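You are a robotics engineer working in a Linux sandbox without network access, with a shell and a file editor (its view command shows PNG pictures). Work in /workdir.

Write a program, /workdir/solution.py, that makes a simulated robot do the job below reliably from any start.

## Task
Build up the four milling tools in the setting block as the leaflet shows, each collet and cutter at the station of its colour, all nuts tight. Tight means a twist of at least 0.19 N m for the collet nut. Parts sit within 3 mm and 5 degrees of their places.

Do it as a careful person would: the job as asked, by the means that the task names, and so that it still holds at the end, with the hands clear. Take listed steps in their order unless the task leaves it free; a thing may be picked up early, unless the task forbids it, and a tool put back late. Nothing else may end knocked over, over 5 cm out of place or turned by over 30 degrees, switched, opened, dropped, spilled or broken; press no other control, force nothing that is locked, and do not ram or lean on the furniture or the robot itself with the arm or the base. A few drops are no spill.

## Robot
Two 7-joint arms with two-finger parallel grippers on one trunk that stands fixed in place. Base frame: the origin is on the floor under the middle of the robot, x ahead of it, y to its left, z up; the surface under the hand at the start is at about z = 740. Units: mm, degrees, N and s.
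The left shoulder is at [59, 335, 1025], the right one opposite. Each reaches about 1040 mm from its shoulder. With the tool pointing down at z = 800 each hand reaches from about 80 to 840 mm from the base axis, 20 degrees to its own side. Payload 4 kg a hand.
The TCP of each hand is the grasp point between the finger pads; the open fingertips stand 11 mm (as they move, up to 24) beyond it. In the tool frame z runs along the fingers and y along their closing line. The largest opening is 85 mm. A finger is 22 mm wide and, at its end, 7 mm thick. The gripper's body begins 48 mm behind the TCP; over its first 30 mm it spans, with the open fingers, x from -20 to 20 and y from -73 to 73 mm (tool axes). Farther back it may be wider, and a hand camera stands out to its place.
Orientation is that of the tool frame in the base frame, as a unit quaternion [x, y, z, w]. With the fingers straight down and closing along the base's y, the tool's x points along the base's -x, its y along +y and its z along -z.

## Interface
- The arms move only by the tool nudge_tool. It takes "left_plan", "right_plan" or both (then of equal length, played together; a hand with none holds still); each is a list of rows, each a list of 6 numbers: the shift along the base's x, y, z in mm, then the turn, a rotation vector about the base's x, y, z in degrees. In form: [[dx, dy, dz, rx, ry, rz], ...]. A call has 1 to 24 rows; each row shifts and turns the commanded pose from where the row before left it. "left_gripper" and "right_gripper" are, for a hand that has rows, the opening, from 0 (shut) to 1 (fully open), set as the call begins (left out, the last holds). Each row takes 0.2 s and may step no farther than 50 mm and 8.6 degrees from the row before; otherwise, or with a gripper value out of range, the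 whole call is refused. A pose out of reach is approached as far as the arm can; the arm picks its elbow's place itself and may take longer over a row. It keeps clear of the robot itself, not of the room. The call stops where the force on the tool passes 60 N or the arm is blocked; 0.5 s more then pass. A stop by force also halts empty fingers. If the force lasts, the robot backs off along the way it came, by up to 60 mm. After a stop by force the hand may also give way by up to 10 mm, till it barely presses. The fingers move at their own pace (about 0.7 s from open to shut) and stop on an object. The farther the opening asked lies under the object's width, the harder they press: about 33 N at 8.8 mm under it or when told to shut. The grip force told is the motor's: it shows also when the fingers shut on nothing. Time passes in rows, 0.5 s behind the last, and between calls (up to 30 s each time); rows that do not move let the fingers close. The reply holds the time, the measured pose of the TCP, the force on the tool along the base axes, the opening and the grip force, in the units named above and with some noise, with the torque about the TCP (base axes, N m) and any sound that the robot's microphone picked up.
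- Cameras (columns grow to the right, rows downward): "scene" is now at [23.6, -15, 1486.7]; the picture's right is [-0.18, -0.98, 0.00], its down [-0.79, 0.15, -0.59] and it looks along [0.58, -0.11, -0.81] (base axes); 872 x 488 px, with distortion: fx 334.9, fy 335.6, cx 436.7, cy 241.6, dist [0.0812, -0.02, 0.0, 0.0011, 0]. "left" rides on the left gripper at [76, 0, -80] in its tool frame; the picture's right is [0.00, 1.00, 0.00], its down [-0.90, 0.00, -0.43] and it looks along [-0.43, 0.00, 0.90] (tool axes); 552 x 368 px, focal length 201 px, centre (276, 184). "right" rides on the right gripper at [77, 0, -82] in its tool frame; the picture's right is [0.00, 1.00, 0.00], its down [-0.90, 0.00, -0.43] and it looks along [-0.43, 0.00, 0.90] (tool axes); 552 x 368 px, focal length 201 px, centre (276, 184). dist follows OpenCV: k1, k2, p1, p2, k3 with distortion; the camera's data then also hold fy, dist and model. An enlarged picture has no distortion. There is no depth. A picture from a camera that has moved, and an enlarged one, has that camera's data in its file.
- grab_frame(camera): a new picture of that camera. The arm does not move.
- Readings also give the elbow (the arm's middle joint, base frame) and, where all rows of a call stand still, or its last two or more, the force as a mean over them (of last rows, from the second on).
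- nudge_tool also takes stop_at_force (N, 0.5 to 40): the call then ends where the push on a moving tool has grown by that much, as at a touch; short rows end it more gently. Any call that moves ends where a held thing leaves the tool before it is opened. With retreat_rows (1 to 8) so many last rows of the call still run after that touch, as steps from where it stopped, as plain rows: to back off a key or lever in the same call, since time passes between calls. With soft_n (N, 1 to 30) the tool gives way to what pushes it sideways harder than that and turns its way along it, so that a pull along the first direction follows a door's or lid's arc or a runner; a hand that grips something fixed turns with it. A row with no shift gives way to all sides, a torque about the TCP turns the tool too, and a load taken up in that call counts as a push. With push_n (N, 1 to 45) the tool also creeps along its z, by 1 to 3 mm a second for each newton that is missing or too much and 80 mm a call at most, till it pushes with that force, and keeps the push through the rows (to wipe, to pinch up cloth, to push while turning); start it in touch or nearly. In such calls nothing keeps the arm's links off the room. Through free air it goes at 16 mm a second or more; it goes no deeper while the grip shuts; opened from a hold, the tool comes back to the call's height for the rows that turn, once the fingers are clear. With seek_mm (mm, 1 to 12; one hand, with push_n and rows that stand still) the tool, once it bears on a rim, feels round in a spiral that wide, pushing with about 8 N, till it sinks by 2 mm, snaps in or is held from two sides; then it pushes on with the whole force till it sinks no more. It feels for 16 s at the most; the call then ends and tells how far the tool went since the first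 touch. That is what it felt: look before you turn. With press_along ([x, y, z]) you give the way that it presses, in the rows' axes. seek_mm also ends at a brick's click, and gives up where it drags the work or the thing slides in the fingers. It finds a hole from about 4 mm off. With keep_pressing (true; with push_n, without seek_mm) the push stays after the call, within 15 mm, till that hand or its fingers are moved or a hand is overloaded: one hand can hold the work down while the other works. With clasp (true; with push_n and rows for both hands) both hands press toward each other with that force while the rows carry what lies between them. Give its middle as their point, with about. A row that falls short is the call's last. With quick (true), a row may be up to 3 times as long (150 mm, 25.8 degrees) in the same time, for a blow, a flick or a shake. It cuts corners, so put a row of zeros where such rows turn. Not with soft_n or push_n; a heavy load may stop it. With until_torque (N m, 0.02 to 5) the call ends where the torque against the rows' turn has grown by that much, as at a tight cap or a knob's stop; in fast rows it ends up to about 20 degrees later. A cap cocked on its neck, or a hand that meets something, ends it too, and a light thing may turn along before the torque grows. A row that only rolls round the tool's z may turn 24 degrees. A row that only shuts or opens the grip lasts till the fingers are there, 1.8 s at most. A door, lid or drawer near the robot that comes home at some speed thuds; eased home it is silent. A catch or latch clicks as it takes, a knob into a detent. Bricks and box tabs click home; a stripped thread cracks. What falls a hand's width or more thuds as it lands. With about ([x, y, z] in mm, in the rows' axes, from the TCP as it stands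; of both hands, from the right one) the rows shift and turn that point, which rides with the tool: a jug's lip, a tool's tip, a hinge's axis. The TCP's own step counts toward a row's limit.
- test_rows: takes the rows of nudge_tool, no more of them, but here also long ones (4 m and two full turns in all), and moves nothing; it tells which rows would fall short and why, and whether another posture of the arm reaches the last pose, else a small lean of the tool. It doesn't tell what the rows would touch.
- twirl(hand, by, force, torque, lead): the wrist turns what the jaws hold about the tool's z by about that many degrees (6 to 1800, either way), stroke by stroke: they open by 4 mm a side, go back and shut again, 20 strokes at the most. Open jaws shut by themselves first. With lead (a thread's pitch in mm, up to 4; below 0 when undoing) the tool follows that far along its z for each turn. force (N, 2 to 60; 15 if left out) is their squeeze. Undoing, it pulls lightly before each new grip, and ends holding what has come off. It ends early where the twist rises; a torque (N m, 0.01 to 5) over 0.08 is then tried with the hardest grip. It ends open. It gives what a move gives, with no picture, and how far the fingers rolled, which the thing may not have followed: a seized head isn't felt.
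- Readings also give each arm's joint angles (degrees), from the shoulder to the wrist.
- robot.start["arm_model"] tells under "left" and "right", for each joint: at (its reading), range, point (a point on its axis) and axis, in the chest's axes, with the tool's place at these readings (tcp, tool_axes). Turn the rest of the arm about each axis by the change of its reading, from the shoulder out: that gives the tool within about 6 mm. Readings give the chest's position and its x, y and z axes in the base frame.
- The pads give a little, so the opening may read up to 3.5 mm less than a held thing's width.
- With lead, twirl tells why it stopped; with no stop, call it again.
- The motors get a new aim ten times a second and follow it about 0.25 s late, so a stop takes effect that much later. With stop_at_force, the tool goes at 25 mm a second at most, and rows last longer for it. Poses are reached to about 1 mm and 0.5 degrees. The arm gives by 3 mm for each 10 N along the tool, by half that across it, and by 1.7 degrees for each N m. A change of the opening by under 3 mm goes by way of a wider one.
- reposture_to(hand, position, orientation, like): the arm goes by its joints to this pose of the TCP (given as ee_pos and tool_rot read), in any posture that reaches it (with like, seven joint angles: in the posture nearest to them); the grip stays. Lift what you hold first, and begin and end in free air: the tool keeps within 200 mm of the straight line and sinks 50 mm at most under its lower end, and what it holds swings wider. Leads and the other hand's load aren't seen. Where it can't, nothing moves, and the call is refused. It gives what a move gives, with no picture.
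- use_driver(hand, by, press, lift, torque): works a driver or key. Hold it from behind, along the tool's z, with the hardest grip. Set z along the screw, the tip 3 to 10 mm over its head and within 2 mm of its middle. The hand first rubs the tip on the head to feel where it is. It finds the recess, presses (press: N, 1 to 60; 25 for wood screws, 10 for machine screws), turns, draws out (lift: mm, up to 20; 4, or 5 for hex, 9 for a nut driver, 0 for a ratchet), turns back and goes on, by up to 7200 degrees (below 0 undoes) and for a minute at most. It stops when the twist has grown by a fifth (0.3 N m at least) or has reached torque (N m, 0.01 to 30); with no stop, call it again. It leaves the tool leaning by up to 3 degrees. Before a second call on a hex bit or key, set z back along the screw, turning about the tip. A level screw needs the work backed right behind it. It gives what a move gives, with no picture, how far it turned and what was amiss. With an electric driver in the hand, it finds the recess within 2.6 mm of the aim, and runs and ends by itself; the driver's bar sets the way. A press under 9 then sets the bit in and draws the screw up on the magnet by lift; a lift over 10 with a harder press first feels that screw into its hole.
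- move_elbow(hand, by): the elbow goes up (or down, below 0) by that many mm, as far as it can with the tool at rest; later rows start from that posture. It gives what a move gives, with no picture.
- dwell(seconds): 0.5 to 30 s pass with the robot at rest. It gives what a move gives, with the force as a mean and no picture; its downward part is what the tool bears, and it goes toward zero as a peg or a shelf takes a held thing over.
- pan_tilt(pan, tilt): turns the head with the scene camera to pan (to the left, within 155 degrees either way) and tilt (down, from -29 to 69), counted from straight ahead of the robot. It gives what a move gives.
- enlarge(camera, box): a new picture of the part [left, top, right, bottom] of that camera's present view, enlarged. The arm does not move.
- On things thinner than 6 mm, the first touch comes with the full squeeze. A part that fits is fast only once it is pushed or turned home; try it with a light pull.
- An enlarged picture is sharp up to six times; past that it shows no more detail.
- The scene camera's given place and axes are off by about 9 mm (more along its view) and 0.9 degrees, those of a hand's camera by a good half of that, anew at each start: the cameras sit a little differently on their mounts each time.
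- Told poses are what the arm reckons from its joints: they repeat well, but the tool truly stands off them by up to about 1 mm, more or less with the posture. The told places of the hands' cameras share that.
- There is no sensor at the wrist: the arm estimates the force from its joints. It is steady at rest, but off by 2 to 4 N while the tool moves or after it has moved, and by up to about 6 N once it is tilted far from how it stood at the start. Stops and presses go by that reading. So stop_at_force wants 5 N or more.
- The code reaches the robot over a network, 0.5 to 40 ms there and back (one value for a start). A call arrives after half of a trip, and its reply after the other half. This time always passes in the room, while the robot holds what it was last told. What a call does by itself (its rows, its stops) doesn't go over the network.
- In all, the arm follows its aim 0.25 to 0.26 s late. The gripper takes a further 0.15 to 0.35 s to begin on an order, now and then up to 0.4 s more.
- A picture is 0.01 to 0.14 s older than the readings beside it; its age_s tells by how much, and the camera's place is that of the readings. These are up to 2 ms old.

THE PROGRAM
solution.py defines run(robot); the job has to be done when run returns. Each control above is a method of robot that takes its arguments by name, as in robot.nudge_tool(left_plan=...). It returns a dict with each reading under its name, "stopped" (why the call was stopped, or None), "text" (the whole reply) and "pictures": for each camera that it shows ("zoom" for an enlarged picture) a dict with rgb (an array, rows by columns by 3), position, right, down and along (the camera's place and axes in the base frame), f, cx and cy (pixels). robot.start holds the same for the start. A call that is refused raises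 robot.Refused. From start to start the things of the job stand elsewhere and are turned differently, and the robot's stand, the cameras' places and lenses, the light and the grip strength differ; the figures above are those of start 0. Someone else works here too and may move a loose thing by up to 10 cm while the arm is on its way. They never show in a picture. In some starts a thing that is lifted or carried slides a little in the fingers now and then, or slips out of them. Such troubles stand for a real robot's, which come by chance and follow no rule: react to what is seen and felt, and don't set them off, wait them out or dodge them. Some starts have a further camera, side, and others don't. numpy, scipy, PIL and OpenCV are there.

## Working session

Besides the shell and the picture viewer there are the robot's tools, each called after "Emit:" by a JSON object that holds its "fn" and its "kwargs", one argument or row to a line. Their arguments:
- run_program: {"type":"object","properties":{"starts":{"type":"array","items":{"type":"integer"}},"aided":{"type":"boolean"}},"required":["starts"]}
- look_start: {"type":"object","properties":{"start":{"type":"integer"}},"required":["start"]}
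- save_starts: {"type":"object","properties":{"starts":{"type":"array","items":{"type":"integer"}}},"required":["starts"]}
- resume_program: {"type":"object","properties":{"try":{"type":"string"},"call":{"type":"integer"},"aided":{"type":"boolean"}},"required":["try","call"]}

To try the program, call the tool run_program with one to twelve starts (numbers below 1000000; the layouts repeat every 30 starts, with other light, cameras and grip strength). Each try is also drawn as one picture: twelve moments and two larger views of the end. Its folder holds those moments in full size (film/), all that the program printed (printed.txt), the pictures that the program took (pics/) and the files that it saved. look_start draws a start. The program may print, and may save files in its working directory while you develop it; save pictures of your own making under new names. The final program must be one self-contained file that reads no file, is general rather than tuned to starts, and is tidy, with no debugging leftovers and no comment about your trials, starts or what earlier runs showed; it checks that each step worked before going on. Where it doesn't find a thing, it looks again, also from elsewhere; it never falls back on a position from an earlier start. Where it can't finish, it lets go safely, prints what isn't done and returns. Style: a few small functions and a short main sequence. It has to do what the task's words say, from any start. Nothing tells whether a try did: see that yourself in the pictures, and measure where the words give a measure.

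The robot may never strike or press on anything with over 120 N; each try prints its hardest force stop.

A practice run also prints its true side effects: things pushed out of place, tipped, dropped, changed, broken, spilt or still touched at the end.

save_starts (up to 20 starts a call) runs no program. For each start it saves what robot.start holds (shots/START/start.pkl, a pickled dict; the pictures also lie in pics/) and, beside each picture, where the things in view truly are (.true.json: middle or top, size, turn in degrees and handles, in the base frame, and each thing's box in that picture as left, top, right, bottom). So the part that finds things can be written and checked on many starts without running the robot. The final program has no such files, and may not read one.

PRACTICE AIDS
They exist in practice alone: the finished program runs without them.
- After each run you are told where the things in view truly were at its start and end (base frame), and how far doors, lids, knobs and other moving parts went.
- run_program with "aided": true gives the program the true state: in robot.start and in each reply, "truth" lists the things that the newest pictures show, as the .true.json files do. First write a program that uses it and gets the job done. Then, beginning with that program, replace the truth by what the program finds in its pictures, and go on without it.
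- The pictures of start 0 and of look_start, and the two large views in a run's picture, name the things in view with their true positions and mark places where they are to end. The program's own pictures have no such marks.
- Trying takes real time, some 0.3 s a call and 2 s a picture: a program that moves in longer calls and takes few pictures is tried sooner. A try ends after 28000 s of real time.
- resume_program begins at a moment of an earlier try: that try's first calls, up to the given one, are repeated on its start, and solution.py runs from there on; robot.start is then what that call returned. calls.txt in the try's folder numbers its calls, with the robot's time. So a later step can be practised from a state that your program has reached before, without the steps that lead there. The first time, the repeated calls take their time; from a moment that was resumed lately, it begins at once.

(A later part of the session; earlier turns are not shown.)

```bash
cd /workdir && cat p4_job.py
```

```text
# ---------------------------------------------------------------- keeping clear of things

def hand_points(width):
    """Points on the outside of the hand, its wrist and its camera, in the tool frame."""
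    body = [grid((-20, 20), span(73, 24), [-48]), grid((-42, 0, 42), span(60, 30), (-82, -150)),
            grid((-55, 55), span(50, 50), (-200, -260, -320)), grid((55, 78, 100), span(22, 22), (-68, -115))]
    return np.vstack(finger_boxes(width) + body + [grid([0], (-width / 2 - 7, width / 2 + 7), [fingertip(width)])])


class Relief:
    """How high things stand on the bench."""

    def __init__(self, clutter, block, parts):
        spots = bench_spots(CELL, 0)
        heights, local = clutter.ravel().copy(), abs(block.local(spots))
        heights[(local[:, 0] < 64) & (local[:, 1] < 174)] = BENCH + 9
        heights[(local[:, 0] < 36) & (local[:, 1] < 154)] = block.place[2] + 10
        for part in parts:
            for z in np.linspace(0, part.shape.height, 7):
                radius, point = part.shape.radius(z), part.point(z)
                near = apart(spots, point) < radius + 1
                heights[near] = np.maximum(heights[near], point[2] + (radius if part.lies else 0))
        self.near, self.wide = (ndimage.maximum_filter(as_map(heights), size) for size in (3, 9))

    @staticmethod
    def at(heights, points):
        cells = np.clip(np.rint((points[..., :2] - AREA[:, 0]) / CELL), 0, np.subtract(heights.shape, 1))
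        return heights[tuple(np.moveaxis(cells.astype(int), -1, 0))]

    def overlaps(self, poses, points):
        """How deep these tool points reach into things at each pose: as they are, and with room to spare."""
        points = poses[:, None, :3] + points @ tool_axes(*poses[:, 3:].T).transpose(0, 2, 1)
        return [(self.at(heights, points) - points[..., 2]).max(1) for heights in (self.near, self.wide)]

    def crowding(self, poses, points):
        """A cost for coming near things; a forbidding one if more than the fingertips would come near the bench."""
        near, wide = self.overlaps(poses, points)
        lowest = poses[:, 2] + (tool_axes(*poses[:, 3:].T)[:, 2] @ points[points[:, 2] < -40].T).min(1)
        return np.clip(near, 0, 60) / 2 + np.clip(wide, 0, 30) / 15 + 100 * (lowest < BENCH + 8)

    @property
    def room(self):
        """For each cell, how far it is from the nearest thing."""
        return CELL * ndimage.distance_transform_edt(self.near < BENCH + 1)

    def free_spots(self):
        """Places with room all round to set a part down, within easy reach."""
        spots, room = bench_spots(CELL, BENCH), np.minimum(self.room.ravel(), 65)
        return [spots[(room - apart(spots, wanted) / 6).argmax()] for wanted in grid([520], (150, -100, -350))]


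def grip_yaws(thing):
    return wrap(heading(thing.axes[:, 2]), 180) + span(180, 180) if thing.lies else span(200, 10)


def grip_poses(thing, depth, *angles):
    yaw, tilt, bank, depth = np.broadcast_arrays(*angles, depth)
    way = tool_axes(yaw, tilt, bank)[:, :, 2]
    return np.c_[thing.held_spot + (depth - fingertip(thing.width))[:, None] * way, yaw, tilt, bank]


def grip_depth(part, yaw, tilt, bank):
    """How far the fingertips may go past the held spot."""
    tilt, bank = np.radians(abs(tilt)), np.radians(abs(bank))
    room = part.shape.holds[0] - part.shape.floor
    if part.fallen:
        room = part.held_spot[2] - max(part.hull[:, 2].min(), BENCH) - (1 if part.kind == "cutter" else 2.5)
    room = (room - (part.opening(yaw) / 2 + 7) * np.sin(bank)) / np.cos(bank)
    return np.minimum((room - 11 * np.sin(tilt)) / np.cos(tilt), 14)


def clearance(part, tilt):
    """How far over its grip pose the hand is clear of the part."""
    return part.hull[:, 2].max() - part.held_spot[2] + 28 + abs(tilt) / 8


def ways(arm, part, goal, skew, relief, tried):
    """The cheapest ways for this arm to bring the part to the goal: cost, pick pose and put pose.

    With a skew, the fingers come at that angle to a lying part, and turn it as they shut.
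    """
    hand = hand_points(part.opening(heading(part.axes[:, 2]) + skew))
    part = replace(part, hold=goal.hold).turned(skew * UP, part.shape.holds[goal.hold])
    banks = span(20 * (part.lies and part.kind == "holder"), 10)
    yaw, tilt, bank, put_yaw = grid(grip_yaws(part), span(56, 8), banks, grip_yaws(goal)).T
    slant = wrap(tilt - lean(part.axes[:, 2], yaw))
    put_tilt = wrap(slant + lean(goal.axes[:, 2], put_yaw))
    flats = tool_axes(put_yaw, put_tilt) @ tool_axes(yaw, tilt).transpose(0, 2, 1) @ part.axes[:, 0]
    miss = wrap(heading(goal.axes[:, 0]) - heading(flats), 180) * goal.keyed
    depth = grip_depth(part, yaw, tilt, bank)
    picks, puts = grip_poses(part, depth, yaw, tilt, bank), grip_poses(goal, depth, put_yaw + miss, put_tilt, 0)
    cost = (tilt / 40) ** 2 + (put_tilt / (25 + 45 * part.fallen)) ** 2 + abs(bank) / 10 + abs(put_yaw - yaw) / 400
    cost += np.maximum(4 + 6 * part.fallen - depth, 0) / 2 + abs(skew) / 4
    cost += arm.strain(raised(picks, 70)) + arm.strain(raised(puts, 70))
    cost += sum(2.0 * (abs(picks - pick) < [20, 20, 20, 35, 12, 15]).all(1) for pick in tried)
    end_on = (part.kind == "cutter") & (abs(slant - 44) < 18)       # the camera would look along it
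    usable = np.flatnonzero((abs(miss) <= 5) & (-58 < put_tilt) & (put_tilt < 93) & ~end_on & (cost < 40))
    if not len(usable):
        return []
    cost = cost[usable] + relief.crowding(picks[usable], hand) + relief.crowding(puts[usable], hand)
    return [(cost[i], picks[usable[i]], puts[usable[i]]) for i in np.argsort(cost)[:60:4] if cost[i] < 100]


def stopovers(part, spot):
    """Ways to set the part down at this spot for a better grip, each after its cost."""
    if part.kind != "cutter":
        yield 6, replace(part, place=spot, axes=np.eye(3), hold=int(part.fallen))
    if part.fallen and not (part.lies and apart(part.middle, spot) < 30):
        for laid in lying(part)[:13:12]:
            place = laid.place + (spot - laid.middle) * [1, 1, 0]
            yield from ((12, replace(laid, place=place, hold=hold)) for hold in range(1, len(part.shape.holds)))


# ---------------------------------------------------------------- the job

SEAT = {"holder": -26.0, "collet": 31.0, "cutter": 23.0, "nut": 51.0}     # a seated part's foot, over the block's top
MOUTH = {"holder": 0.0, "collet": 55.0, "cutter": 68.0, "nut": 86.0}      # where its foot is when it begins to enter
SURE = {"holder": 0.5, "collet": 0.5, "cutter": 0.45, "nut": 0.68}       # the score from which a find counts
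TRAVEL = 5.0                                                          # a nut goes down this far on its thread
VIEWPOINTS = {"left": [(450, 230, 0), (545, 270, 48), (550, 230, 15), (700, 200, 15)],      # x, y and tilt
              "right": [(450, -150, 0), (530, -150, 15), (680, -170, 15), (545, -340, 48), (700, -500, 15),
                        (550, -520, 15), (535, -570, 48), (450, -520, 0)]}


def scans(visits):
    """The wide views, and the enlarged ones, that the arms take on these visits."""
    wides, tiles = zip(*(arm.scan() for arm in visits))
    return wides, sum(tiles, [])


class Job:
    def __init__(self, robot):
        self.robot = robot
        self.arms = [Arm(robot, name) for name in ("left", "right")]
        self.block = self.clutter = None
        self.loose = ([Thing("holder", "steel", HOLDER) for _ in SIZES] + [Thing("nut", "black", NUT) for _ in SIZES]
                      + [Thing("collet", colour, collet(size)) for colour, size in SIZES.items()]
                      + [Thing("cutter", colour, cutter(size)) for colour, size in SIZES.items()])
        self.stacks = {colour: [] for colour in SIZES}
        self.refuted = []       # parts as they were thought to be where a close look did not show them
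        self.tried = []         # pick poses that have not got the present part into its seat

    def known(self, but=None):
        parts = self.loose + sum(self.stacks.values(), [])
        return [part for part in parts if part.place is not None and part is not but]

    def around(self, part):
        return [self.block] + [other for other in self.known(part) if apart(other.middle, part.middle) < 100]

    def relief(self, but=None):
        return Relief(self.clutter, self.block, self.known(but))

    # -- getting about

    def route(self, arm, start, end, part=None):
        """Poses from start to end: up, across on the robot's side of the far things, and down."""
        if self.clutter is None:
            return [end]
        corners = np.array([start, start, end, end])
        if apart(start, end) > 120:
            corners[1:3, 0] = np.minimum(corners[1:3, 0], self.block.place[0] + 30)
        points = hand_points(arm.width)
        if arm.load:
            points = np.vstack([points, arm.load.hull[::4]])
        path = np.vstack([np.linspace(a, b, 40) for a, b in zip(corners, corners[1:])]) * [1, 1, 0, 1, 1, 1]
        height = self.relief(part).overlaps(path, points)[1].max() + (8 + SLIDE if arm.load else 15)
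        corners[:, 2] = max(height, min(start[2], end[2]))
        corners[:2, 2], corners[2:, 2] = max(corners[0, 2], start[2]), max(corners[0, 2], end[2])
        poses = [start]
        for pose in (*corners, end):
            if np.abs(pose - poses[-1]).max() > 1:
                poses.append(pose)
        return poses[1:] or [end]

    def make_room(self, arm):
        """Parks every arm but this one; and this one too, if its joints have to be unwound."""
        for other in self.arms:
            if not other.load and (other.wound_up or other is not arm and apart(other.pose, other.home) > 20):
                other.nudge(other.rows_to(self.route(other, other.pose, other.home)))
                if other.wound_up or apart(other.pose, other.home) > 20:
                    other.unwind(other.home)

    def go(self, arm, pose, opening=None, part=None):
        arm.move(*self.route(arm, arm.pose, pose, part), opening=opening)

    # -- finding

    def visit(self, arm, poses):
        """Yields the arm at each of these poses, or as near to it as it gets."""
        self.make_room(arm)
        for pose in poses:
            arm.nudge(arm.rows_to(self.route(arm, arm.pose, pose)), 85)
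            yield arm

    def visit_near(self, place):
        arm = min(self.arms, key=lambda arm: apart(arm.shoulder, place) + 60 * arm.side)
        return self.visit(arm, arm.viewpoints(place))

    def visit_all(self, shift):
        for arm in self.arms:
            yield from self.visit(arm, [viewpoint(x, y + shift, 0, tilt) for x, y, tilt in VIEWPOINTS[arm.name]])

    def inspect(self, find):
        """The find as measured in close-ups from two sides; None if they do not bear it out."""
        views = [arm.look_at([find], 25) for arm in self.visit_near(find.middle)]
        others = self.around(find)
        errors = [3, 3, 2, 3, 3, 3] if find.lies else [3, 3, 1, 0, 0, 5]
        [seen], quality = max((measure([guess], views, (9, 9, 15 * find.lies), errors, others, find.twist(90))
                               for guess in variants(find)), key=lambda result: result[1])
        return seen if quality > 0.27 and max(seen.painted(view, others) for view in views) > 0.2 else None

    def identify_missing(self, views, fallen=True):
        """Gives the parts without a place the best finds that no other part has. Doubtful finds are inspected first."""
        missing = {(part.kind, part.colour): part for part in self.loose if part.place is None}
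        wanted = [[standing(part)] + (lying(part) if fallen else []) for part in missing.values()]
        for score, find in search(views, wanted, self.block):
            score -= 0.25 * sum(other.like(find) and other.rests_like(find) for other in self.refuted)
            part = next((part for part in self.loose if part.like(find) and part.place is None), None)
            sure = score > SURE[find.kind] and not find.fallen
            if part and (sure or fallen and score > 0.22) and not any(find.clashes(other) for other in self.known()):
                find = find if sure else self.inspect(find)
                if find:
                    part.place, part.axes, part.sunk = find.place, find.axes, find.sunk

    def prepare(self):
        for arm in self.arms:
            arm.unwind(np.array([530, 330 * arm.side, 1030, 0, 15, 0]))
            arm.calibrate()
        for shift in (0, 70, -70):
            wides, tiles = scans(self.visit_all(shift))
            self.block = find_block(tiles)
            if self.block:
                break
        else:
            raise Trouble("the setting block was not found")
        self.identify_missing(tiles, fallen=False)
        self.identify_missing(tiles)
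        self.clutter = clutter_map(wides)
        for part in self.known():
            away = as_map(apart(bench_spots(CELL, 0), part.middle))
            if part.kind != "cutter":
                self.clutter[away < part.shape.width / 2 + 7] = BENCH
            if part.colour in SIZES:
                self.clutter[away < 45] = np.minimum(self.clutter[away < 45], BENCH + 25)

    def find_again(self, part, near):
        """Looks for a lost part: around where it was, then over the whole bench."""
        part.place = None
        rounds = [self.visit_all(shift) for shift in (70, -70, -220, 220)]
        for visits in rounds if near is None else [self.visit_near(near), *rounds]:
            self.identify_missing(scans(visits)[1])
            if part.place is not None:
                return
        raise Trouble(f"the {part.kind} was not found")

    # -- taking and putting

    def seat(self, part, colour):
        stack = self.stacks[colour]
        place = stack[0].place if stack else self.block.place + self.block.axes @ BLOCK.stations[colour]
        place = np.r_[place[:2], self.block.place[2] + SEAT[part.kind]]
        return replace(part, place=place, axes=self.block.axes @ turn_z(90), sunk=-np.inf,
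                       keyed=part.kind == "holder", hold=int(part.fallen))

    def plan(self, part, seat):
        """An arm, its pick and put poses, and the goal: the seat, or a place on the way to it."""
        relief = self.relief(part)
        goals = [] if part.fallen and part.kind == "holder" else [(0, seat)]
        goals += [stop for spot in relief.free_spots() for stop in stopovers(part, spot)]
        skews = span(35 * (part.lies and part.kind != "holder"), 35)
        options = [(extra + cost, arm, pick, put, goal) for extra, goal in goals for arm in self.arms for skew in skews
                   for cost, pick, put in ways(arm, part, goal, skew, relief, self.tried)]
        for _, arm, pick, put, goal in sorted(options, key=itemgetter(0))[:80]:
            self.make_room(arm)
            if arm.reaches([raised(pick, 60), pick, *np.linspace(raised(pick, 90), raised(put, 90), 8), put]):
                return arm, pick, put, goal
        raise Trouble(f"the {part.kind} is out of reach")

    def sight(self, arm, part):
        """Measures the part from over it. Tells how far its held spot and its heading were off, or None."""
        view, frame = arm.look_at([part], 14), turn_z(arm.pose[3])
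        errors = [3, 3, 0.3 + 2 * part.lies, 0, 5 * part.lies, 5]
        others = self.around(part)
        [seen], quality = measure([part], [view], (9, 9, 1.5 * (part.kind == "collet")), errors, others,
                                  part.twist(90), frame)
        if quality < 0.25 or seen.painted(view, others) < 0.12:
            return None
        turned = wrap(heading(seen.axes.T) - heading(part.axes.T), 180)
        off = np.r_[seen.held_spot - part.held_spot, turned[2] * part.lies, 0, 0]
        part.place, part.axes = seen.place, seen.axes
        if abs(turned[0]) > 25 and not part.fallen:
            raise Trouble(f"the {part.kind} has been turned")
        return off

    def back_off(self, arm, part):
        """Notes what the finger on the more crowded side has met, and rolls a lying part away from it."""
        middle, room = arm.place + fingertip(arm.width) * arm.axes[:, 2], self.relief(part).room
        away = max((arm.axes[:, 1], -arm.axes[:, 1]), key=lambda way: Relief.at(room, middle + 35 * way)) * [1, 1, 0]
        met = as_map(apart(bench_spots(CELL, 0), middle - (arm.width / 2 + 4) * away) < 5)
        self.clutter[met] = np.maximum(self.clutter[met], middle[2])
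        if part.lies and middle[2] < part.held_spot[2] + part.width / 3:
            arm.nudge([[0, 0, 2.5, 0, 0, 0]] + [np.r_[3 * away, 0, 0, 0]] * 6, stop_at_force=9)
            part.place = part.place + (arm.place - middle) @ away * away

    def approach(self, arm, part, pick):
        """Brings the open fingers down around the part."""
        above = clearance(part, pick[4])
        self.go(arm, raised(pick, above), part.opening(pick[3]))
        for _ in range(3):
            off = self.sight(arm, part)
            if off is None:
                self.refuted.append(replace(part))
                raise Lost(f"the {part.kind} is not where it was")
            pick = pick + off
            self.go(arm, raised(pick, above))
            if np.abs(off).max() < 5:
                break
        thin = part.lies and part.kind == "cutter"      # the fingertips feel for what it lies on
        if arm.lower(np.linalg.norm(arm.place - pick[:3]) + 4 * thin, step=4 - 2 * thin) and arm.place[2] > pick[2] + 3:
            self.back_off(arm, part)
            arm.move(raised(arm.pose, above))
            raise Trouble(f"the fingers met something beside the {part.kind}")
        if not thin:
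            arm.settle(pick[:3], 0.9)
        return pick

    def take(self, arm, part, pick):
        pick = self.approach(arm, part, pick)
        arm.grip(0)
        if not min(part.width, 2 * part.shape.flat) - 3.8 < arm.width < part.width + 1.5 + part.fallen:
            arm.grip(part.opening(pick[3]))
            arm.move(raised(pick, clearance(part, pick[4])))
            raise Lost(f"the fingers missed the {part.kind}")
        arm.note_grip(part)

    def set_down(self, arm, part, goal, yaw):
        self.go(arm, raised(arm.pose_for(goal, yaw), 8 + SLIDE + 25 * (goal.sunk > 0)), part=part)
        arm.check_load()
        pose = arm.pose_for(goal, yaw)
        arm.move(raised(pose, arm.held.place[2] - goal.place[2]))
        arm.lower(arm.place[2] - pose[2] + 10, step=3)
        part.place = arm.held.place * [1, 1, 0] + goal.place * UP
        part.axes = arm.held.axes if goal.lies else upright(arm.held.axes)
        self.release(arm, part)

    def release(self, arm, part):
        arm.let_go()
        arm.move(raised(arm.pose, clearance(part, arm.pose[4])))

    def check_station(self, arm, part, colour):
        """Measures the station past the held part: the block, or what stands in it."""
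        stack = self.stacks[colour]
        view = arm.look_at(stack[-2:], 8) if stack else arm.look_at([self.seat(part, colour)], 45)
        others = [arm.held] + [other for beside in self.stacks.values() if beside is not stack for other in beside]
        things = stack or [self.block]
        seen, quality = measure(things, [view], (4.5, 4.5, 0), [2, 2, 0.3, 0, 0, 0.5 * (not stack)], others)
        if quality < 0.15:
            raise Trouble(f"the {colour} station does not look as it should")
        for thing, fitted in zip(things, seen if quality > 0.33 else ()):
            thing.place, thing.axes = np.r_[fitted.place[:2], thing.place[2]], fitted.axes

    def insert(self, arm, part, colour, yaw):
        """Brings the held part over the station, measures both, and lowers it into its seat."""
        seat = self.seat(part, colour)
        mouth = MOUTH[part.kind] - SEAT[part.kind]
        over = mouth + 10 + SLIDE
        self.go(arm, raised(arm.pose_for(seat, yaw), over), part=part)
        for attempt in range(3):
            arm.check_load()
            self.check_station(arm, part, colour)
            aim = self.seat(part, colour)
            pose = arm.pose_for(aim, yaw)
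            height = max(arm.held.place[2] - aim.place[2] - 4, mouth + 3)
            arm.move(raised(pose, height))
            if not arm.lower(height - mouth - 3):
                arm.settle(aim.place + (mouth + 3) * UP, 0.5, arm.load.place)
            gap = self.sink(arm, aim, mouth)
            if gap < min(mouth - 10, 12):
                part.place, part.axes, part.sunk = aim.place, aim.axes, -np.inf
                self.release(arm, part)
                return gap
            arm.move(raised(arm.pose, over - (arm.held.place - aim.place)[2]))
        raise Trouble(f"the {part.kind} does not go into the {colour} station")

    def sink(self, arm, seat, mouth):
        """Lowers the held part, feeling for the way in where it catches. Tells how far over its seat it ends."""
        def gap():
            return (arm.held.place - seat.place)[2]

        arm.lower(gap() + 1, step=3)
        if gap() > mouth - 6 and seat.kind != "nut":
            arm.nudge(STILL * 2, push_n=10, seek_mm=4, press_along=[0, 0, -1])
            arm.lower(gap() + 1, step=3)
        start = gap()
        for swing in [4, -4, -4, 4, 4, 4, 4, -4, -4, -4, -4, -4, -4] if seat.keyed and 3 < start < 14 else ():
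            arm.nudge([[0, 0, 0, 0, 0, swing / 5]] * 5, push_n=8, press_along=[0, 0, -1],
                      about=(arm.held.place - arm.place).tolist())
            if gap() < start - 4:
                break
        return gap()

    def seated(self, arm, part, colour, gap):
        """Looks whether the released part sits in its seat. A cutter's height is felt better than it is seen."""
        view, others = arm.look_at([part], 14), [self.block, *self.stacks[colour]]
        [seen], quality = measure([part], [view], (0.5, 0.5, 12), [0.4, 0.4, 4, 0.5, 0.5, 2], others, part.twist(20))
        if quality < 0.25 or seen.painted(view, others) < 0.2:
            raise Lost(f"the {part.kind} is not in its station")
        gap = min(seen.place[2] - part.place[2], gap if part.kind == "cutter" else np.inf)
        part.place, part.axes = seen.place, upright(seen.axes)
        return gap < 2.5

    def transfer(self, part, colour):
        """One move of the part toward its seat. Tells whether it is seated now."""
        seat = self.seat(part, colour)
        arm, pick, put, goal = self.plan(part, seat)
        part.hold = goal.hold
        self.tried.append(pick)
        self.take(arm, part, pick)
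        try:
            if goal is not seat:
                return self.set_down(arm, part, goal, put[3])
            gap = self.insert(arm, part, colour, put[3])
        except Trouble as trouble:
            if arm.load:
                self.set_down(arm, part, replace(part), pick[3])
                raise
            if goal is not seat or apart(arm.place, put) > 20:
                part.place = (part.middle + arm.place) / 2
                raise Lost(str(trouble))
            part.place, part.axes, part.sunk, gap = seat.place, seat.axes, -np.inf, np.inf
            arm.move(raised(arm.pose, 10), opening=part.opening(put[3]))
        return self.seated(arm, part, colour, gap)

    def fit_part(self, kind, colour):
        """Gets a part of this kind into the station."""
        parts = [part for part in self.loose if part.kind == kind and part.colour in (colour, "steel", "black")]
        part = max(parts, key=lambda part: -np.inf if part.place is None else part.place[1])
        lost, self.tried = part.place is None, []
        for _ in range(12):
            if lost:
                self.find_again(part, part.place)
            try:
                lost = False
                if self.transfer(part, colour):
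                    self.loose.remove(part)
                    part.place = self.seat(part, colour).place
                    return self.stacks[colour].append(part)
            except Trouble as trouble:
                print(f"{colour} station: {trouble}; trying again")
                lost = isinstance(trouble, Lost)
                for arm in self.arms:
                    arm.give_up_load()
        raise Trouble(f"the {kind} could not be fitted")

    def screw_down(self, nut, colour, attempt):
        """Screws the nut down, from another side at each attempt. Tells whether it became tight at the thread's end."""
        poses = grip_poses(nut, NUT.holds[0] - NUT.floor, span(90, 30), 0, 0)
        options = [(strain + (apart(arm.place, nut.place) > 80), arm, pose)
                   for arm in self.arms for pose, strain in zip(poses, arm.strain(raised(poses, 50)))]
        _, arm, pose = sorted(options, key=itemgetter(0))[attempt]
        self.make_room(arm)
        self.approach(arm, nut, pose)
        turns, tight = arm.screw()
        arm.move(raised(arm.pose, clearance(nut, 0) + 25))
        view, others = arm.look_at([nut], 14), self.stacks[colour][:-1]
        [seen], quality = measure([nut], [view], (1.5, 1.5, 7.5), [1, 1, 4, 0, 0, 0], others)
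        nut.place = seen.place
        travel = max(turns * THREAD, self.seat(nut, colour).place[2] - seen.place[2])
        return tight and quality > 0.25 and travel > TRAVEL - 1.5

    def tighten(self, colour):
        for attempt in range(4):
            try:
                if self.screw_down(self.stacks[colour][-1], colour, attempt):
                    return
            except Trouble as trouble:
                print(f"{colour} station: {trouble}; trying again")
        raise Trouble("the nut did not screw down")


def run(robot):
    job, undone = Job(robot), {}
    try:
        job.prepare()
    except Trouble as trouble:
        return print(f"Nothing is built: {trouble}.")
    for kind in ("holder", "collet", "cutter", "nut"):
        for colour in SIZES:
            try:
                if colour not in undone:
                    job.fit_part(kind, colour)
                    if kind == "nut":
                        job.tighten(colour)
            except Trouble as trouble:
                undone[colour] = trouble
    job.make_room(None)
    for colour, trouble in undone.items():
        print(f"The {colour} tool is not finished: {trouble}.")
```

```bash
cd /workdir && cat p1_vision.py
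```

```text
"""Builds up four milling tools in the setting block: holders, collets, cutters, then nuts.

Each hand camera is calibrated on its own finger pads. Parts are found, and measured on the bench,
in the fingers and in the block, by fitting their edges to the pictures. Units: mm, degrees, N.
"""
from dataclasses import dataclass, field, replace
from functools import lru_cache
from operator import itemgetter

import cv2
import numpy as np
from scipy import ndimage
from scipy.spatial.transform import Rotation

BENCH = 740.0
AREA, CELL = np.array([[180, 1060], [-920, 680]]), 4           # the part of the bench that is mapped, and its cells
SIZES = {"red": 8, "blue": 10, "green": 12, "yellow": 14}      # the stations, from left to right
HUES = {"red": 0, "yellow": 50, "green": 135, "blue": 222}
UP = np.array([0.0, 0.0, 1.0])


class Trouble(Exception):
    """A step did not work out."""


class Lost(Trouble):
    """A part is not where it was thought to be."""


# ---------------------------------------------------------------- geometry

def turn(vector):
    return Rotation.from_rotvec(vector, degrees=True).as_matrix()


def turn_z(angle):
    return turn([0, 0, angle])


def rotvec(axes):
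    return Rotation.from_matrix(axes).as_rotvec(degrees=True)


def wrap(angle, period=360):
    return (angle + period / 2) % period - period / 2


def upright(axes):
    return turn_z(heading(axes[:, 0]))


def heading(vector):
    return np.degrees(np.arctan2(vector[..., 1], vector[..., 0]))


def apart(a, b):
    return np.linalg.norm(a[..., :2] - b[..., :2], axis=-1)


def span(half, step):
    return np.arange(-int(half / step), int(half / step) + 1) * step


def grid(*axes):
    return np.stack(np.meshgrid(*axes, indexing="ij"), -1).reshape(-1, len(axes)).astype(float)


def line(a, b, count):
    """Edge samples, one to a row: a point and the edge's direction there."""
    a, b = np.array(a, float), np.array(b, float)
    points = a + (np.arange(count)[:, None] + 0.5) / count * (b - a)
    return np.c_[points, np.tile((b - a) / np.linalg.norm(b - a), (count, 1))]


@lru_cache(None)
def ring(radius, z, flat=np.inf):
    a = np.linspace(0, 2 * np.pi, int(20 + 1.6 * radius), endpoint=False)
    x, y = radius * np.cos(a), radius * np.sin(a)
    edge = np.c_[x, np.clip(y, -flat, flat), z + 0 * a, -np.sin(a), np.cos(a), 0 * a]
    edge[abs(y) > flat, 3:] = [1, 0, 0]
    return edge


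def rectangle(x0, x1, half, z):
    corners = [x0, -half, z], [x1, -half, z], [x1, half, z], [x0, half, z]
    return np.vstack([line(corners[i - 1], corners[i], 7) for i in range(4)])


def moved(edge, place, axes=np.eye(3)):
    return np.c_[edge[:, :3] @ axes.T + place, edge[:, 3:] @ axes.T]


# ---------------------------------------------------------------- the things of the job

@dataclass
class Shape:
    """A turned part, with z running from its foot along its axis."""
    profile: list           # (radius, z) of the outside, from foot to top
    rings: list             # (radius, z) of the circular edges; then the distance of their flats, if they have any
    paint: list             # (radius, z) of circles that have the part's colour
    holds: tuple            # z at which the fingers take it: as it stands; to right it; others, to shift it as it lies
    floor: float            # lowest z that the fingertips may come to as it stands
    bore: float = 0.0
    blind: float = 0.0      # z at which the bore begins
    flat: float = np.inf
    side_rings: list = ()   # further circular edges, which show when it has fallen
    groove: list = ()       # dark circles by which it is known when it lies

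    @property
    def height(self):
        return self.profile[-1][1]

    @property
    def width(self):
        return 2 * self.radius(self.holds[0])

    def radius(self, z):
        r, at = np.array(self.profile).T
        return np.interp(z, at, r, left=-1, right=-1)

    def inside(self, q):
        rho = np.hypot(q[..., 0], q[..., 1])
        bored = (rho < self.bore + 0.2) & (q[..., 2] > self.blind)
        return (rho < self.radius(q[..., 2]) - 0.2) & (abs(q[..., 1]) < self.flat - 0.2) & ~bored

    def skin(self):
        """Samples all over the outside."""
        circles = [(self.radius(z), z, self.flat) for z in np.arange(0, self.height, 1.5)]
        return np.vstack([ring(*circle) for circle in circles + self.rings])

    def outline(self, eye, fallen):
        """The circles, and the flanks as seen from the eye."""
        edges = [ring(*circle) for circle in [*self.rings, *self.side_rings * fallen]]
        for (r0, z0), (r1, z1) in zip(self.profile, self.profile[1:]):
            cosine = (r0 + (eye[2] - z0) * (r1 - r0) / (z1 - z0)) / np.hypot(*eye[:2])
            if z1 - z0 > 5 and abs(cosine) < 0.9 and r0 < self.flat:
                for a in np.arctan2(eye[1], eye[0]) + np.arccos(cosine) * np.array([-1, 1]):
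                    c, s = np.cos(a), np.sin(a)
                    edges.append(line([r0 * c, r0 * s, z0], [r1 * c, r1 * s, z1], int((z1 - z0) / 2.5)))
        return np.vstack(edges)


class BlockShape:
    """The setting block, from the middle of its top; the labels lie toward -x."""
    stations = {colour: np.array([0, 114.0 - 76 * i, 0]) for i, colour in enumerate(SIZES)}
    label = np.array([-48.5, 0, -29.75])
    height, holds, paint = 39.0, (0,), [(23, 0)]

    def inside(self, q):
        return (abs(q[..., 0]) < 34) & (abs(q[..., 1]) < 150) & (q[..., 2] < -3)

    def outline(self, eye, fallen):
        """The holes, labels and keys, and the sides of the top."""
        station = [ring(20.7, 0), ring(19.2, -1.8), rectangle(-59.15, -37.85, 30.15, self.label[2])]
        station += [rectangle(24.75 * side, 32.75 * side, 10.5, 8.5) for side in (1, -1)]
        return np.vstack([moved(np.vstack(station), place) for place in self.stations.values()]
                         + [line([35.1 * side, -143, 0], [35.1 * side, 143, 0], 48) for side in (1, -1)]
                         + [line([-28, 149.2 * side, 0], [28, 149.2 * side, 0], 16) for side in (1, -1)])


BLOCK = BlockShape()
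HOLDER = Shape([(17.9, 0), (19.1, 25.4), (26, 25.5), (26, 43.2), (25.3, 44.1), (16, 44.2), (16, 80), (15.2, 81)],
               [(26, 25.5, 22), (26.1, 31.3, 22.1), (26, 37, 22), (25.3, 44.2, 21.3),
                (16, 44.4), (15.2, 80.8), (13.3, 80.8)],
               paint=[(14.3, 81), (20, 44.3)], holds=(66, 34.5), floor=47, bore=13.3, blind=44, flat=22,
               side_rings=[(17.4, 0), (16, 66.5)], groove=[(26, 34.2, 22)])
NUT = Shape([(19.9, 0), (19.9, 20), (16.1, 26)], [(19.9, 0), (16.1, 26), (9, 26)],
            paint=[(19.9, 14), (18.5, 22.3)], holds=(14, 14), floor=3, bore=9)


def collet(size):
    return Shape([(9.6, 0), (12.4, 24.3), (12.4, 33.3), (10.7, 37)],
                 [(9.6, 0), (12.4, 24.3), (12.4, 33.3), (10.7, 37), (size / 2 + 1.75, 37), (size / 2 + 0.2, 35.6)],
                 paint=[(12.4, 29), (9.8, 37)], holds=(29, 31, 12), floor=21, bore=size / 2 + 1,
                 side_rings=[(size / 2 + 0.2, 0)])


def cutter(size):
    r = size / 2
    return Shape([(r, 0), (r, 79), (r - 2, 84)], [(r, 0), (r, 43.5), (r, 50.5)],
                 paint=[(r, 47), (r, 45), (r, 49)], holds=(70, 70, 42, 14), floor=50, side_rings=[(r / 2, 84)])


@dataclass(eq=False)
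class Thing:
    kind: str
    colour: str
    shape: Shape
    place: np.ndarray = None
    axes: np.ndarray = field(default_factory=lambda: np.eye(3))
    sunk: float = -np.inf    # so much of its foot stands hidden in a rack
    keyed: bool = False     # as a goal: its turn about its axis matters
    hold: int = 0           # which of the shape's holds is used

    @property
    def middle(self):
        return self.point(self.shape.height / 2)

    @property
    def held_spot(self):
        return self.point(self.shape.holds[self.hold])

    @property
    def width(self):
        return 2 * self.shape.radius(self.shape.holds[self.hold])

    @property
    def hull(self):
        return np.vstack([moved(ring(r, z), self.place, self.axes)[:, :3] for r, z in self.shape.profile])

    @property
    def lies(self):
        return bool(abs(self.axes[2, 2]) < 0.7)

    @property
    def fallen(self):
        return bool(self.axes[2, 2] < 0.7)

    @property
    def paint(self):
        """The colour by which it is known, and the circles that have it."""
        return ("black", self.shape.groove) if self.lies and self.shape.groove else (self.colour, self.shape.paint)

    def opening(self, yaw):
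        """How wide the fingers open for it; wider if they come askew to it as it lies."""
        return self.width + (9 + 0.55 * abs(wrap(yaw - heading(self.axes[:, 2]), 180)) if self.lies else 14)

    def twist(self, angle):
        """How far to search for its turn about its axis: only a holder's turn shows."""
        return angle if self.kind == "holder" else 0

    def like(self, other):
        return (self.kind, self.colour) == (other.kind, other.colour)

    def rests_like(self, other):
        return np.linalg.norm(self.middle - other.middle) < 8 and self.axes[:, 2] @ other.axes[:, 2] > 0.8

    def clashes(self, other):
        """Whether the two would take up the same room, so that one must have been mistaken for the other."""
        unmistakable = self.colour in SIZES and self.colour != other.colour
        return apart(self.middle, other.middle) < (14 * (not unmistakable) if self.lies or other.lies else 26)

    def point(self, z):
        return self.place + z * self.axes[:, 2]

    def local(self, points):
        return (points - self.place) @ self.axes

    def carried(self, shift, rotation, centre):
        return replace(self, place=centre + shift + rotation @ (self.place - centre), axes=rotation @ self.axes)

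    def turned(self, vector, z):
        """Turned by this rotation vector about the point at z on its axis."""
        return self.carried(0, turn(vector), self.point(z))

    def hides(self, points, eye):
        way = (eye - points) / np.linalg.norm(eye - points, axis=1, keepdims=True)
        path = self.local(points)[:, None] + np.r_[0.6:6:0.9, 7:130:3][:, None] * (way @ self.axes)[:, None]
        return self.shape.inside(path).any(1)

    def in_sight(self, edge, view, others):
        edge = moved(edge[edge[:, 2] >= self.sunk], self.place, self.axes)
        edge = edge[view.shows(edge[:, :3])]
        for thing in {self, *others}:
            edge = edge[~thing.hides(edge[:, :3], view.eye)]
        return edge

    def edges(self, view, others=()):
        hole = [ring(self.shape.width / 2 + 1.5, self.sunk)] if self.sunk > 0 else []
        return self.in_sight(np.vstack([self.shape.outline(self.local(view.eye), self.fallen), *hole]), view, others)

    def painted(self, view, others=(), shifts=np.zeros(3)):
        """The share of its coloured surface that has that colour in the view, were it shifted so."""
        colour, circles = self.paint
        spots = self.in_sight(np.vstack([ring(*circle) for circle in circles]), view, others)
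        return view.sample(view.masks()[colour], spots[:, :3] + shifts[..., None, :]).sum(-1) / max(len(spots), 1)


# ---------------------------------------------------------------- pictures

class View:
    """A picture with its camera's pose, corrected by the mount's error (shift and turn)."""

    def __init__(self, picture, mount, bench_colour, fingers=()):
        self.rgb, self.f = picture["rgb"], picture["f"]
        self.centre = np.array([picture["cx"], picture["cy"]]) - 0.5
        axes = Rotation.from_matrix(np.array([picture[k] for k in ("right", "down", "along")]).T).as_matrix()
        self.eye = np.array(picture["position"]) + axes @ mount[:3]
        self.axes = axes @ turn(mount[3:])
        self.bench_colour = np.float32(bench_colour)
        self.clear = np.pad(np.ones(np.subtract(self.rgb.shape[:2], 6), np.uint8), 3)
        for corners in fingers:
            cv2.fillConvexPoly(self.clear, cv2.convexHull(np.int32(self.pixel(corners))), 0)

    def pixel(self, points):
        q = (points - self.eye) @ self.axes
        return self.centre + self.f * q[..., :2] / np.maximum(q[..., 2:], 1)

    def on_level(self, pixels, z):
        """Where these pixels lie at this height, if that is over the mapped part of the bench."""
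        rays = np.c_[(pixels - self.centre) / self.f, np.ones(len(pixels))] @ self.axes.T
        points = self.eye + rays * (z - self.eye[2]) / np.minimum(rays[:, 2:], -0.01)
        return points[((points[:, :2] > AREA[:, 0]) & (points[:, :2] < AREA[:, 1])).all(1)]

    def scale(self, points):
        """Pixels per mm at the middle of these points."""
        return self.f / max((np.atleast_2d(points)[:, :3].mean(0) - self.eye) @ self.axes[:, 2], 30)

    def shows(self, points):
        return self.sample(self.clear, points) > 0

    def sample(self, image, points):
        """The image's values at these points' pixels; zero outside the picture."""
        at = np.rint(self.pixel(points)).astype(int)
        inside = ((at >= 0) & (at < image.shape[1::-1])).all(-1)
        at[~inside] = 0
        values = image[at[..., 1], at[..., 0]]
        values[~inside] = 0
        return values

    @lru_cache(8)
    def masks(self):
        """The pixels of each colour, judged against the bench's."""
        balanced = cv2.GaussianBlur(np.float32(self.rgb), (0, 0), 0.7) / self.bench_colour
        hue, saturation, value = cv2.split(cv2.cvtColor(balanced, cv2.COLOR_RGB2HSV))
        bench = ndimage.binary_opening((saturation < 0.08) & (value > 0.55) & (value < 1.3), np.ones((4, 4)))
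        masks = {"bench": bench, "steel": ~bench & (saturation < 0.35) & (value > 0.6), "black": value < 0.65}
        for name, middle in HUES.items():
            masks[name] = (abs(wrap(hue - middle)) < 25) & (saturation > 0.33) & (value > 0.3)
        return {name: mask & (self.clear > 0) for name, mask in masks.items()}

    @lru_cache(8)
    def smoothed(self, blur):
        return cv2.GaussianBlur(16 * np.sqrt(np.float32(self.rgb)), (0, 0), blur)

    @lru_cache(12)
    def directions(self, blur):
        """Edge normals as complex numbers of twice their angle; near length 1 where the edge is clear."""
        x, y = (cv2.Sobel(self.smoothed(blur), -1, *order) * (blur / 8) for order in ((1, 0), (0, 1)))
        xx, yy, xy = (np.einsum("ijk,ijk->ij", a, b) for a, b in ((x, x), (y, y), (x, y)))
        return (xx - yy + 2j * xy) / (xx + yy + 12)

    def normals(self, edge):
        along = self.pixel(edge[:, :3] + 0.05 * edge[:, 3:]) - self.pixel(edge[:, :3])
        return along[:, ::-1] * [1, -1] / (np.linalg.norm(along, axis=1, keepdims=True) + 1e-9)

    def agreement(self, edge, shifts, blur):
        """For each shift and sample, how well one of the picture's edges runs along it: 1 at best."""
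        if not len(edge):
            return np.zeros((len(shifts), 0))
        image = self.directions(round(max(1.0, blur * self.scale(edge)) * 2) / 2)
        normal = np.complex64(self.normals(edge) @ [1, -1j])
        return np.vstack([(self.sample(image, edge[:, :3] + some[:, None]) * normal ** 2).real
                          for some in np.array_split(shifts, len(shifts) // 1000 + 1)])

    def nearest_edges(self, edge, reach):
        """Across each sample, the picture's edge within reach (mm): its pixel, normal and whether it is there."""
        reach = max(2, round(reach * self.scale(edge)))
        steps = span(reach + 1, 0.5)
        start, normal = self.pixel(edge[:, :3]), self.normals(edge)
        path = (start[:, None] + steps[:, None] * normal[:, None]).astype(np.float32)
        strip = cv2.remap(self.smoothed(0.9), path, None, cv2.INTER_CUBIC, borderMode=cv2.BORDER_REPLICATE)
        slope = np.linalg.norm(strip[:, 2:] - strip[:, :-2], axis=2)
        before, here, after = slope[:, :-2], slope[:, 1:-1], slope[:, 2:]
        peaks = np.sqrt(here) * (here >= before) * (here >= after) * np.exp(-(steps[2:-2] / reach) ** 2)
        best = np.arange(len(edge)), peaks.argmax(1)
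        bend = np.minimum(before - 2 * here + after, -1e-6)[best]
        offset = steps[2:-2][best[1]] + np.clip((before - after)[best] / bend / 4, -0.5, 0.5)
        there = (peaks[best] > 0) & (here[best] > 3.5) & self.shows(edge[:, :3])
        return start + offset[:, None] * normal, normal, there


def best_shifts(sights, reach, step, frame, bonus=lambda shifts: 0):
    """The shifts along the frame's axes at which the edges lie best, the best first. sights pairs views with edges."""
    spans = [span(half, step) for half in reach]
    shifts = grid(*spans) @ frame.T
    each = np.hstack([view.agreement(edge, shifts, step / 2) for view, edge in sights])
    scores = each.sum(1) / (each.shape[1] + 1) + bonus(shifts)
    peaks = scores == ndimage.maximum_filter(scores.reshape([len(steps) for steps in spans]), 3).ravel()
    return list(shifts[peaks][np.argsort(-scores[peaks])])


def match(sights, blur=0.3):
    """How well the pictures bear out these edges, the worst stretches counting most: 1 at best."""
    each = np.concatenate([view.agreement(edge, np.zeros((1, 3)), blur)[0] for view, edge in sights])
    pieces = np.sort([piece.sum() / (len(piece) + 1) for piece in np.array_split(each, 12)])
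    return np.average(pieces, weights=np.linspace(1, 0.1, 12))


def fit(sights, centre, errors, reaches, frame=np.eye(3)):
    """The shift, and the turn about the centre, that lay the edges on their pictures.

    errors holds the likely size of the shift along the frame's x, y, z and of the turn about them.
    """
    sights = [(view, edge) for view, edge in sights if len(edge)]
    x, unit = np.zeros(6), np.eye(6)

    def motion(x):
        return frame @ (x * errors)[:3], turn(frame @ (x * errors)[3:])

    def shifted(edge, x):
        shift, rotation = motion(x)
        return moved(moved(edge, -centre), centre + shift, rotation)

    def misses(x):
        return np.concatenate([((view.pixel(shifted(edge, x)[:, :3]) - at) * normal).sum(1)[there] / view.scale(edge)
                               for (view, edge), (at, normal, there) in zip(sights, found)])

    for reach in reaches if sights else ():
        found = [view.nearest_edges(shifted(edge, x), reach) for view, edge in sights]
        slopes = (np.array([misses(x + 0.01 * step) for step in unit]) - misses(x)).T / 0.01
        for _ in range(3):
            miss = misses(x)
            weight = 1 / (miss ** 2 + (reach / 3) ** 2) / 3
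            x = x - np.linalg.solve(slopes.T * weight @ slopes + unit, slopes.T * weight @ miss + x)
    return motion(x)


def looks(part, view):
    """Points on the part's outside, in its own frame, and the view's edge directions there."""
    skin = part.in_sight(part.shape.skin(), view, ())[:, :3]
    return part.local(skin), view.sample(view.directions(1), skin)


def recognise(guess, known_looks, view, shifts):
    """The guess at the shift at which its edges, its colour and its known looks fit the view best, after its score."""
    skin, was = known_looks
    now = view.sample(view.directions(1) * view.clear, guess.place + skin @ guess.axes.T + shifts[:, None])
    edge = guess.edges(view)
    scores = ((now @ was.conj()).real / np.sqrt((abs(now) ** 2).sum(1) * (abs(was) ** 2).sum() + 1)
              + view.agreement(edge, shifts, 0.3).sum(1) / (len(edge) + 10) + guess.painted(view, (), shifts) / 4)
    return scores.max(), replace(guess, place=guess.place + shifts[scores.argmax()])


def fingertip(width):
    """How far the fingertips stand beyond the TCP at this opening."""
    return np.interp(width, [30, 45, 60, 72, 85], [23.4, 22.1, 19.2, 15.7, 10.57])


def finger_boxes(width):
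    """The corners of boxes round each finger's pad, back and links, and round the palm, in the tool frame."""
    tip, y = fingertip(width), width / 2
    boxes = [(11, y, y + 7, tip - 38, tip), (9, y + 5, y + 14, tip - 45, tip - 11),
             (15, y + 2, min(73, y + 48), -60, tip - 42), (15, 0, 45, -85, -52)]
    return [grid((-x, x), (side * y0, side * y1), (z0, z1)) for x, y0, y1, z0, z1 in boxes for side in (1, -1)]


def pad_edges():
    """Edges of the two pads of the wide open fingers, in the tool frame."""
    tip, edges = fingertip(85), []
    for side in (1, -1):
        face, inner, outer = side * 42.8, side * 44.37, side * 49.43
        edges += [line([11, y, tip - 4], [11, y, tip - 36], 14) for y in (inner, outer)]
        edges += [line([-11, face, tip - 5], [-11, face, tip - 25], 10),
                  line([11, inner, tip - 37.6], [11, outer, tip - 37.6], 6),
                  line([8.65, inner, tip], [8.65, outer - side, tip], 6),
                  line([7, face, tip], [-7, face, tip], 8)]
    return np.vstack(edges)


def mount_error(views, place, axes):
    """The camera's error on its mount, from an uncorrected view of each wide open finger; and the fit's quality."""
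    pads = moved(pad_edges(), place, axes)
    eye, camera, shift = views[0].eye, views[0].axes, np.zeros(3)

    def sights(edge):
        return list(zip(views, np.split(edge, 2)))

    for reach, step in (((16, 16, 28), 1.2), ((1.6, 1.6, 2.8), 0.35)):
        shift = shift + best_shifts(sights(moved(pads, shift)), reach, step, camera)[0]
    pads = moved(pads, shift)
    more, rotation = fit(sights(pads), eye, [3, 3, 3, 0.4, 0.4, 0.4], (0.6, 0.4, 0.3, 0.2, 0.2))
    quality = match(sights(moved(moved(pads, -eye), eye + more, rotation)), 0.1)
    return np.r_[-(shift + rotation.T @ more) @ camera, rotvec(rotation.T) @ camera], quality


def measure(things, views, reach, errors, others=(), twist=0, frame=np.eye(3)):
    """The things as fitted to the views, moved as one, and the fit's quality.

    They are sought within reach along the frame's axes, and turned by up to twist about the first one's axis.
    Where the views leave it open, they stay near where they were thought to be.
    """
    def sights(group):
        return [(view, np.vstack([thing.edges(view, [*others, *group]) for thing in group])) for view in views]

    def carried(group, shift, rotation=np.eye(3)):
        return [thing.carried(shift, rotation, group[0].held_spot) for thing in group]

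    def paint(group, shifts=np.zeros(3)):
        return group[0].painted(views[0], [*others, *group], shifts) / 4

    def likely(group, reach, step):
        return best_shifts(sights(group), reach, step, frame, lambda shifts: paint(group, shifts))

    def fitted(group):
        group = carried(group, likely(group, np.minimum(reach, 1), 0.5)[0])
        step = twist
        while step > 2:
            half, step = step, max(step / 12, 2)
            turns = {angle: carried(group, 0, turn(angle * group[0].axes[:, 2])) for angle in span(half, step)}
            group = turns[max(turns, key=lambda angle: match(sights(turns[angle]), 0.6) - abs(angle) / twist / 30)]
        for reaches in ((1.2, 0.8), (0.6, 0.5, 0.4)):
            group = carried(group, *fit(sights(group), group[0].held_spot, errors, reaches, frame))
        return group, match(sights(group), 0.5)

    def merit(result):
        group, quality = result
        away = np.linalg.norm(group[0].held_spot - things[0].held_spot)
        return quality + paint(group) - min(away, 4) / 60

    shifts = likely(things, reach, 1.5)
    shifts = [0] + shifts[:4] if max(reach) > 3 else shifts[:1]
    return max((fitted(carried(things, shift)) for shift in shifts), key=merit)
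```

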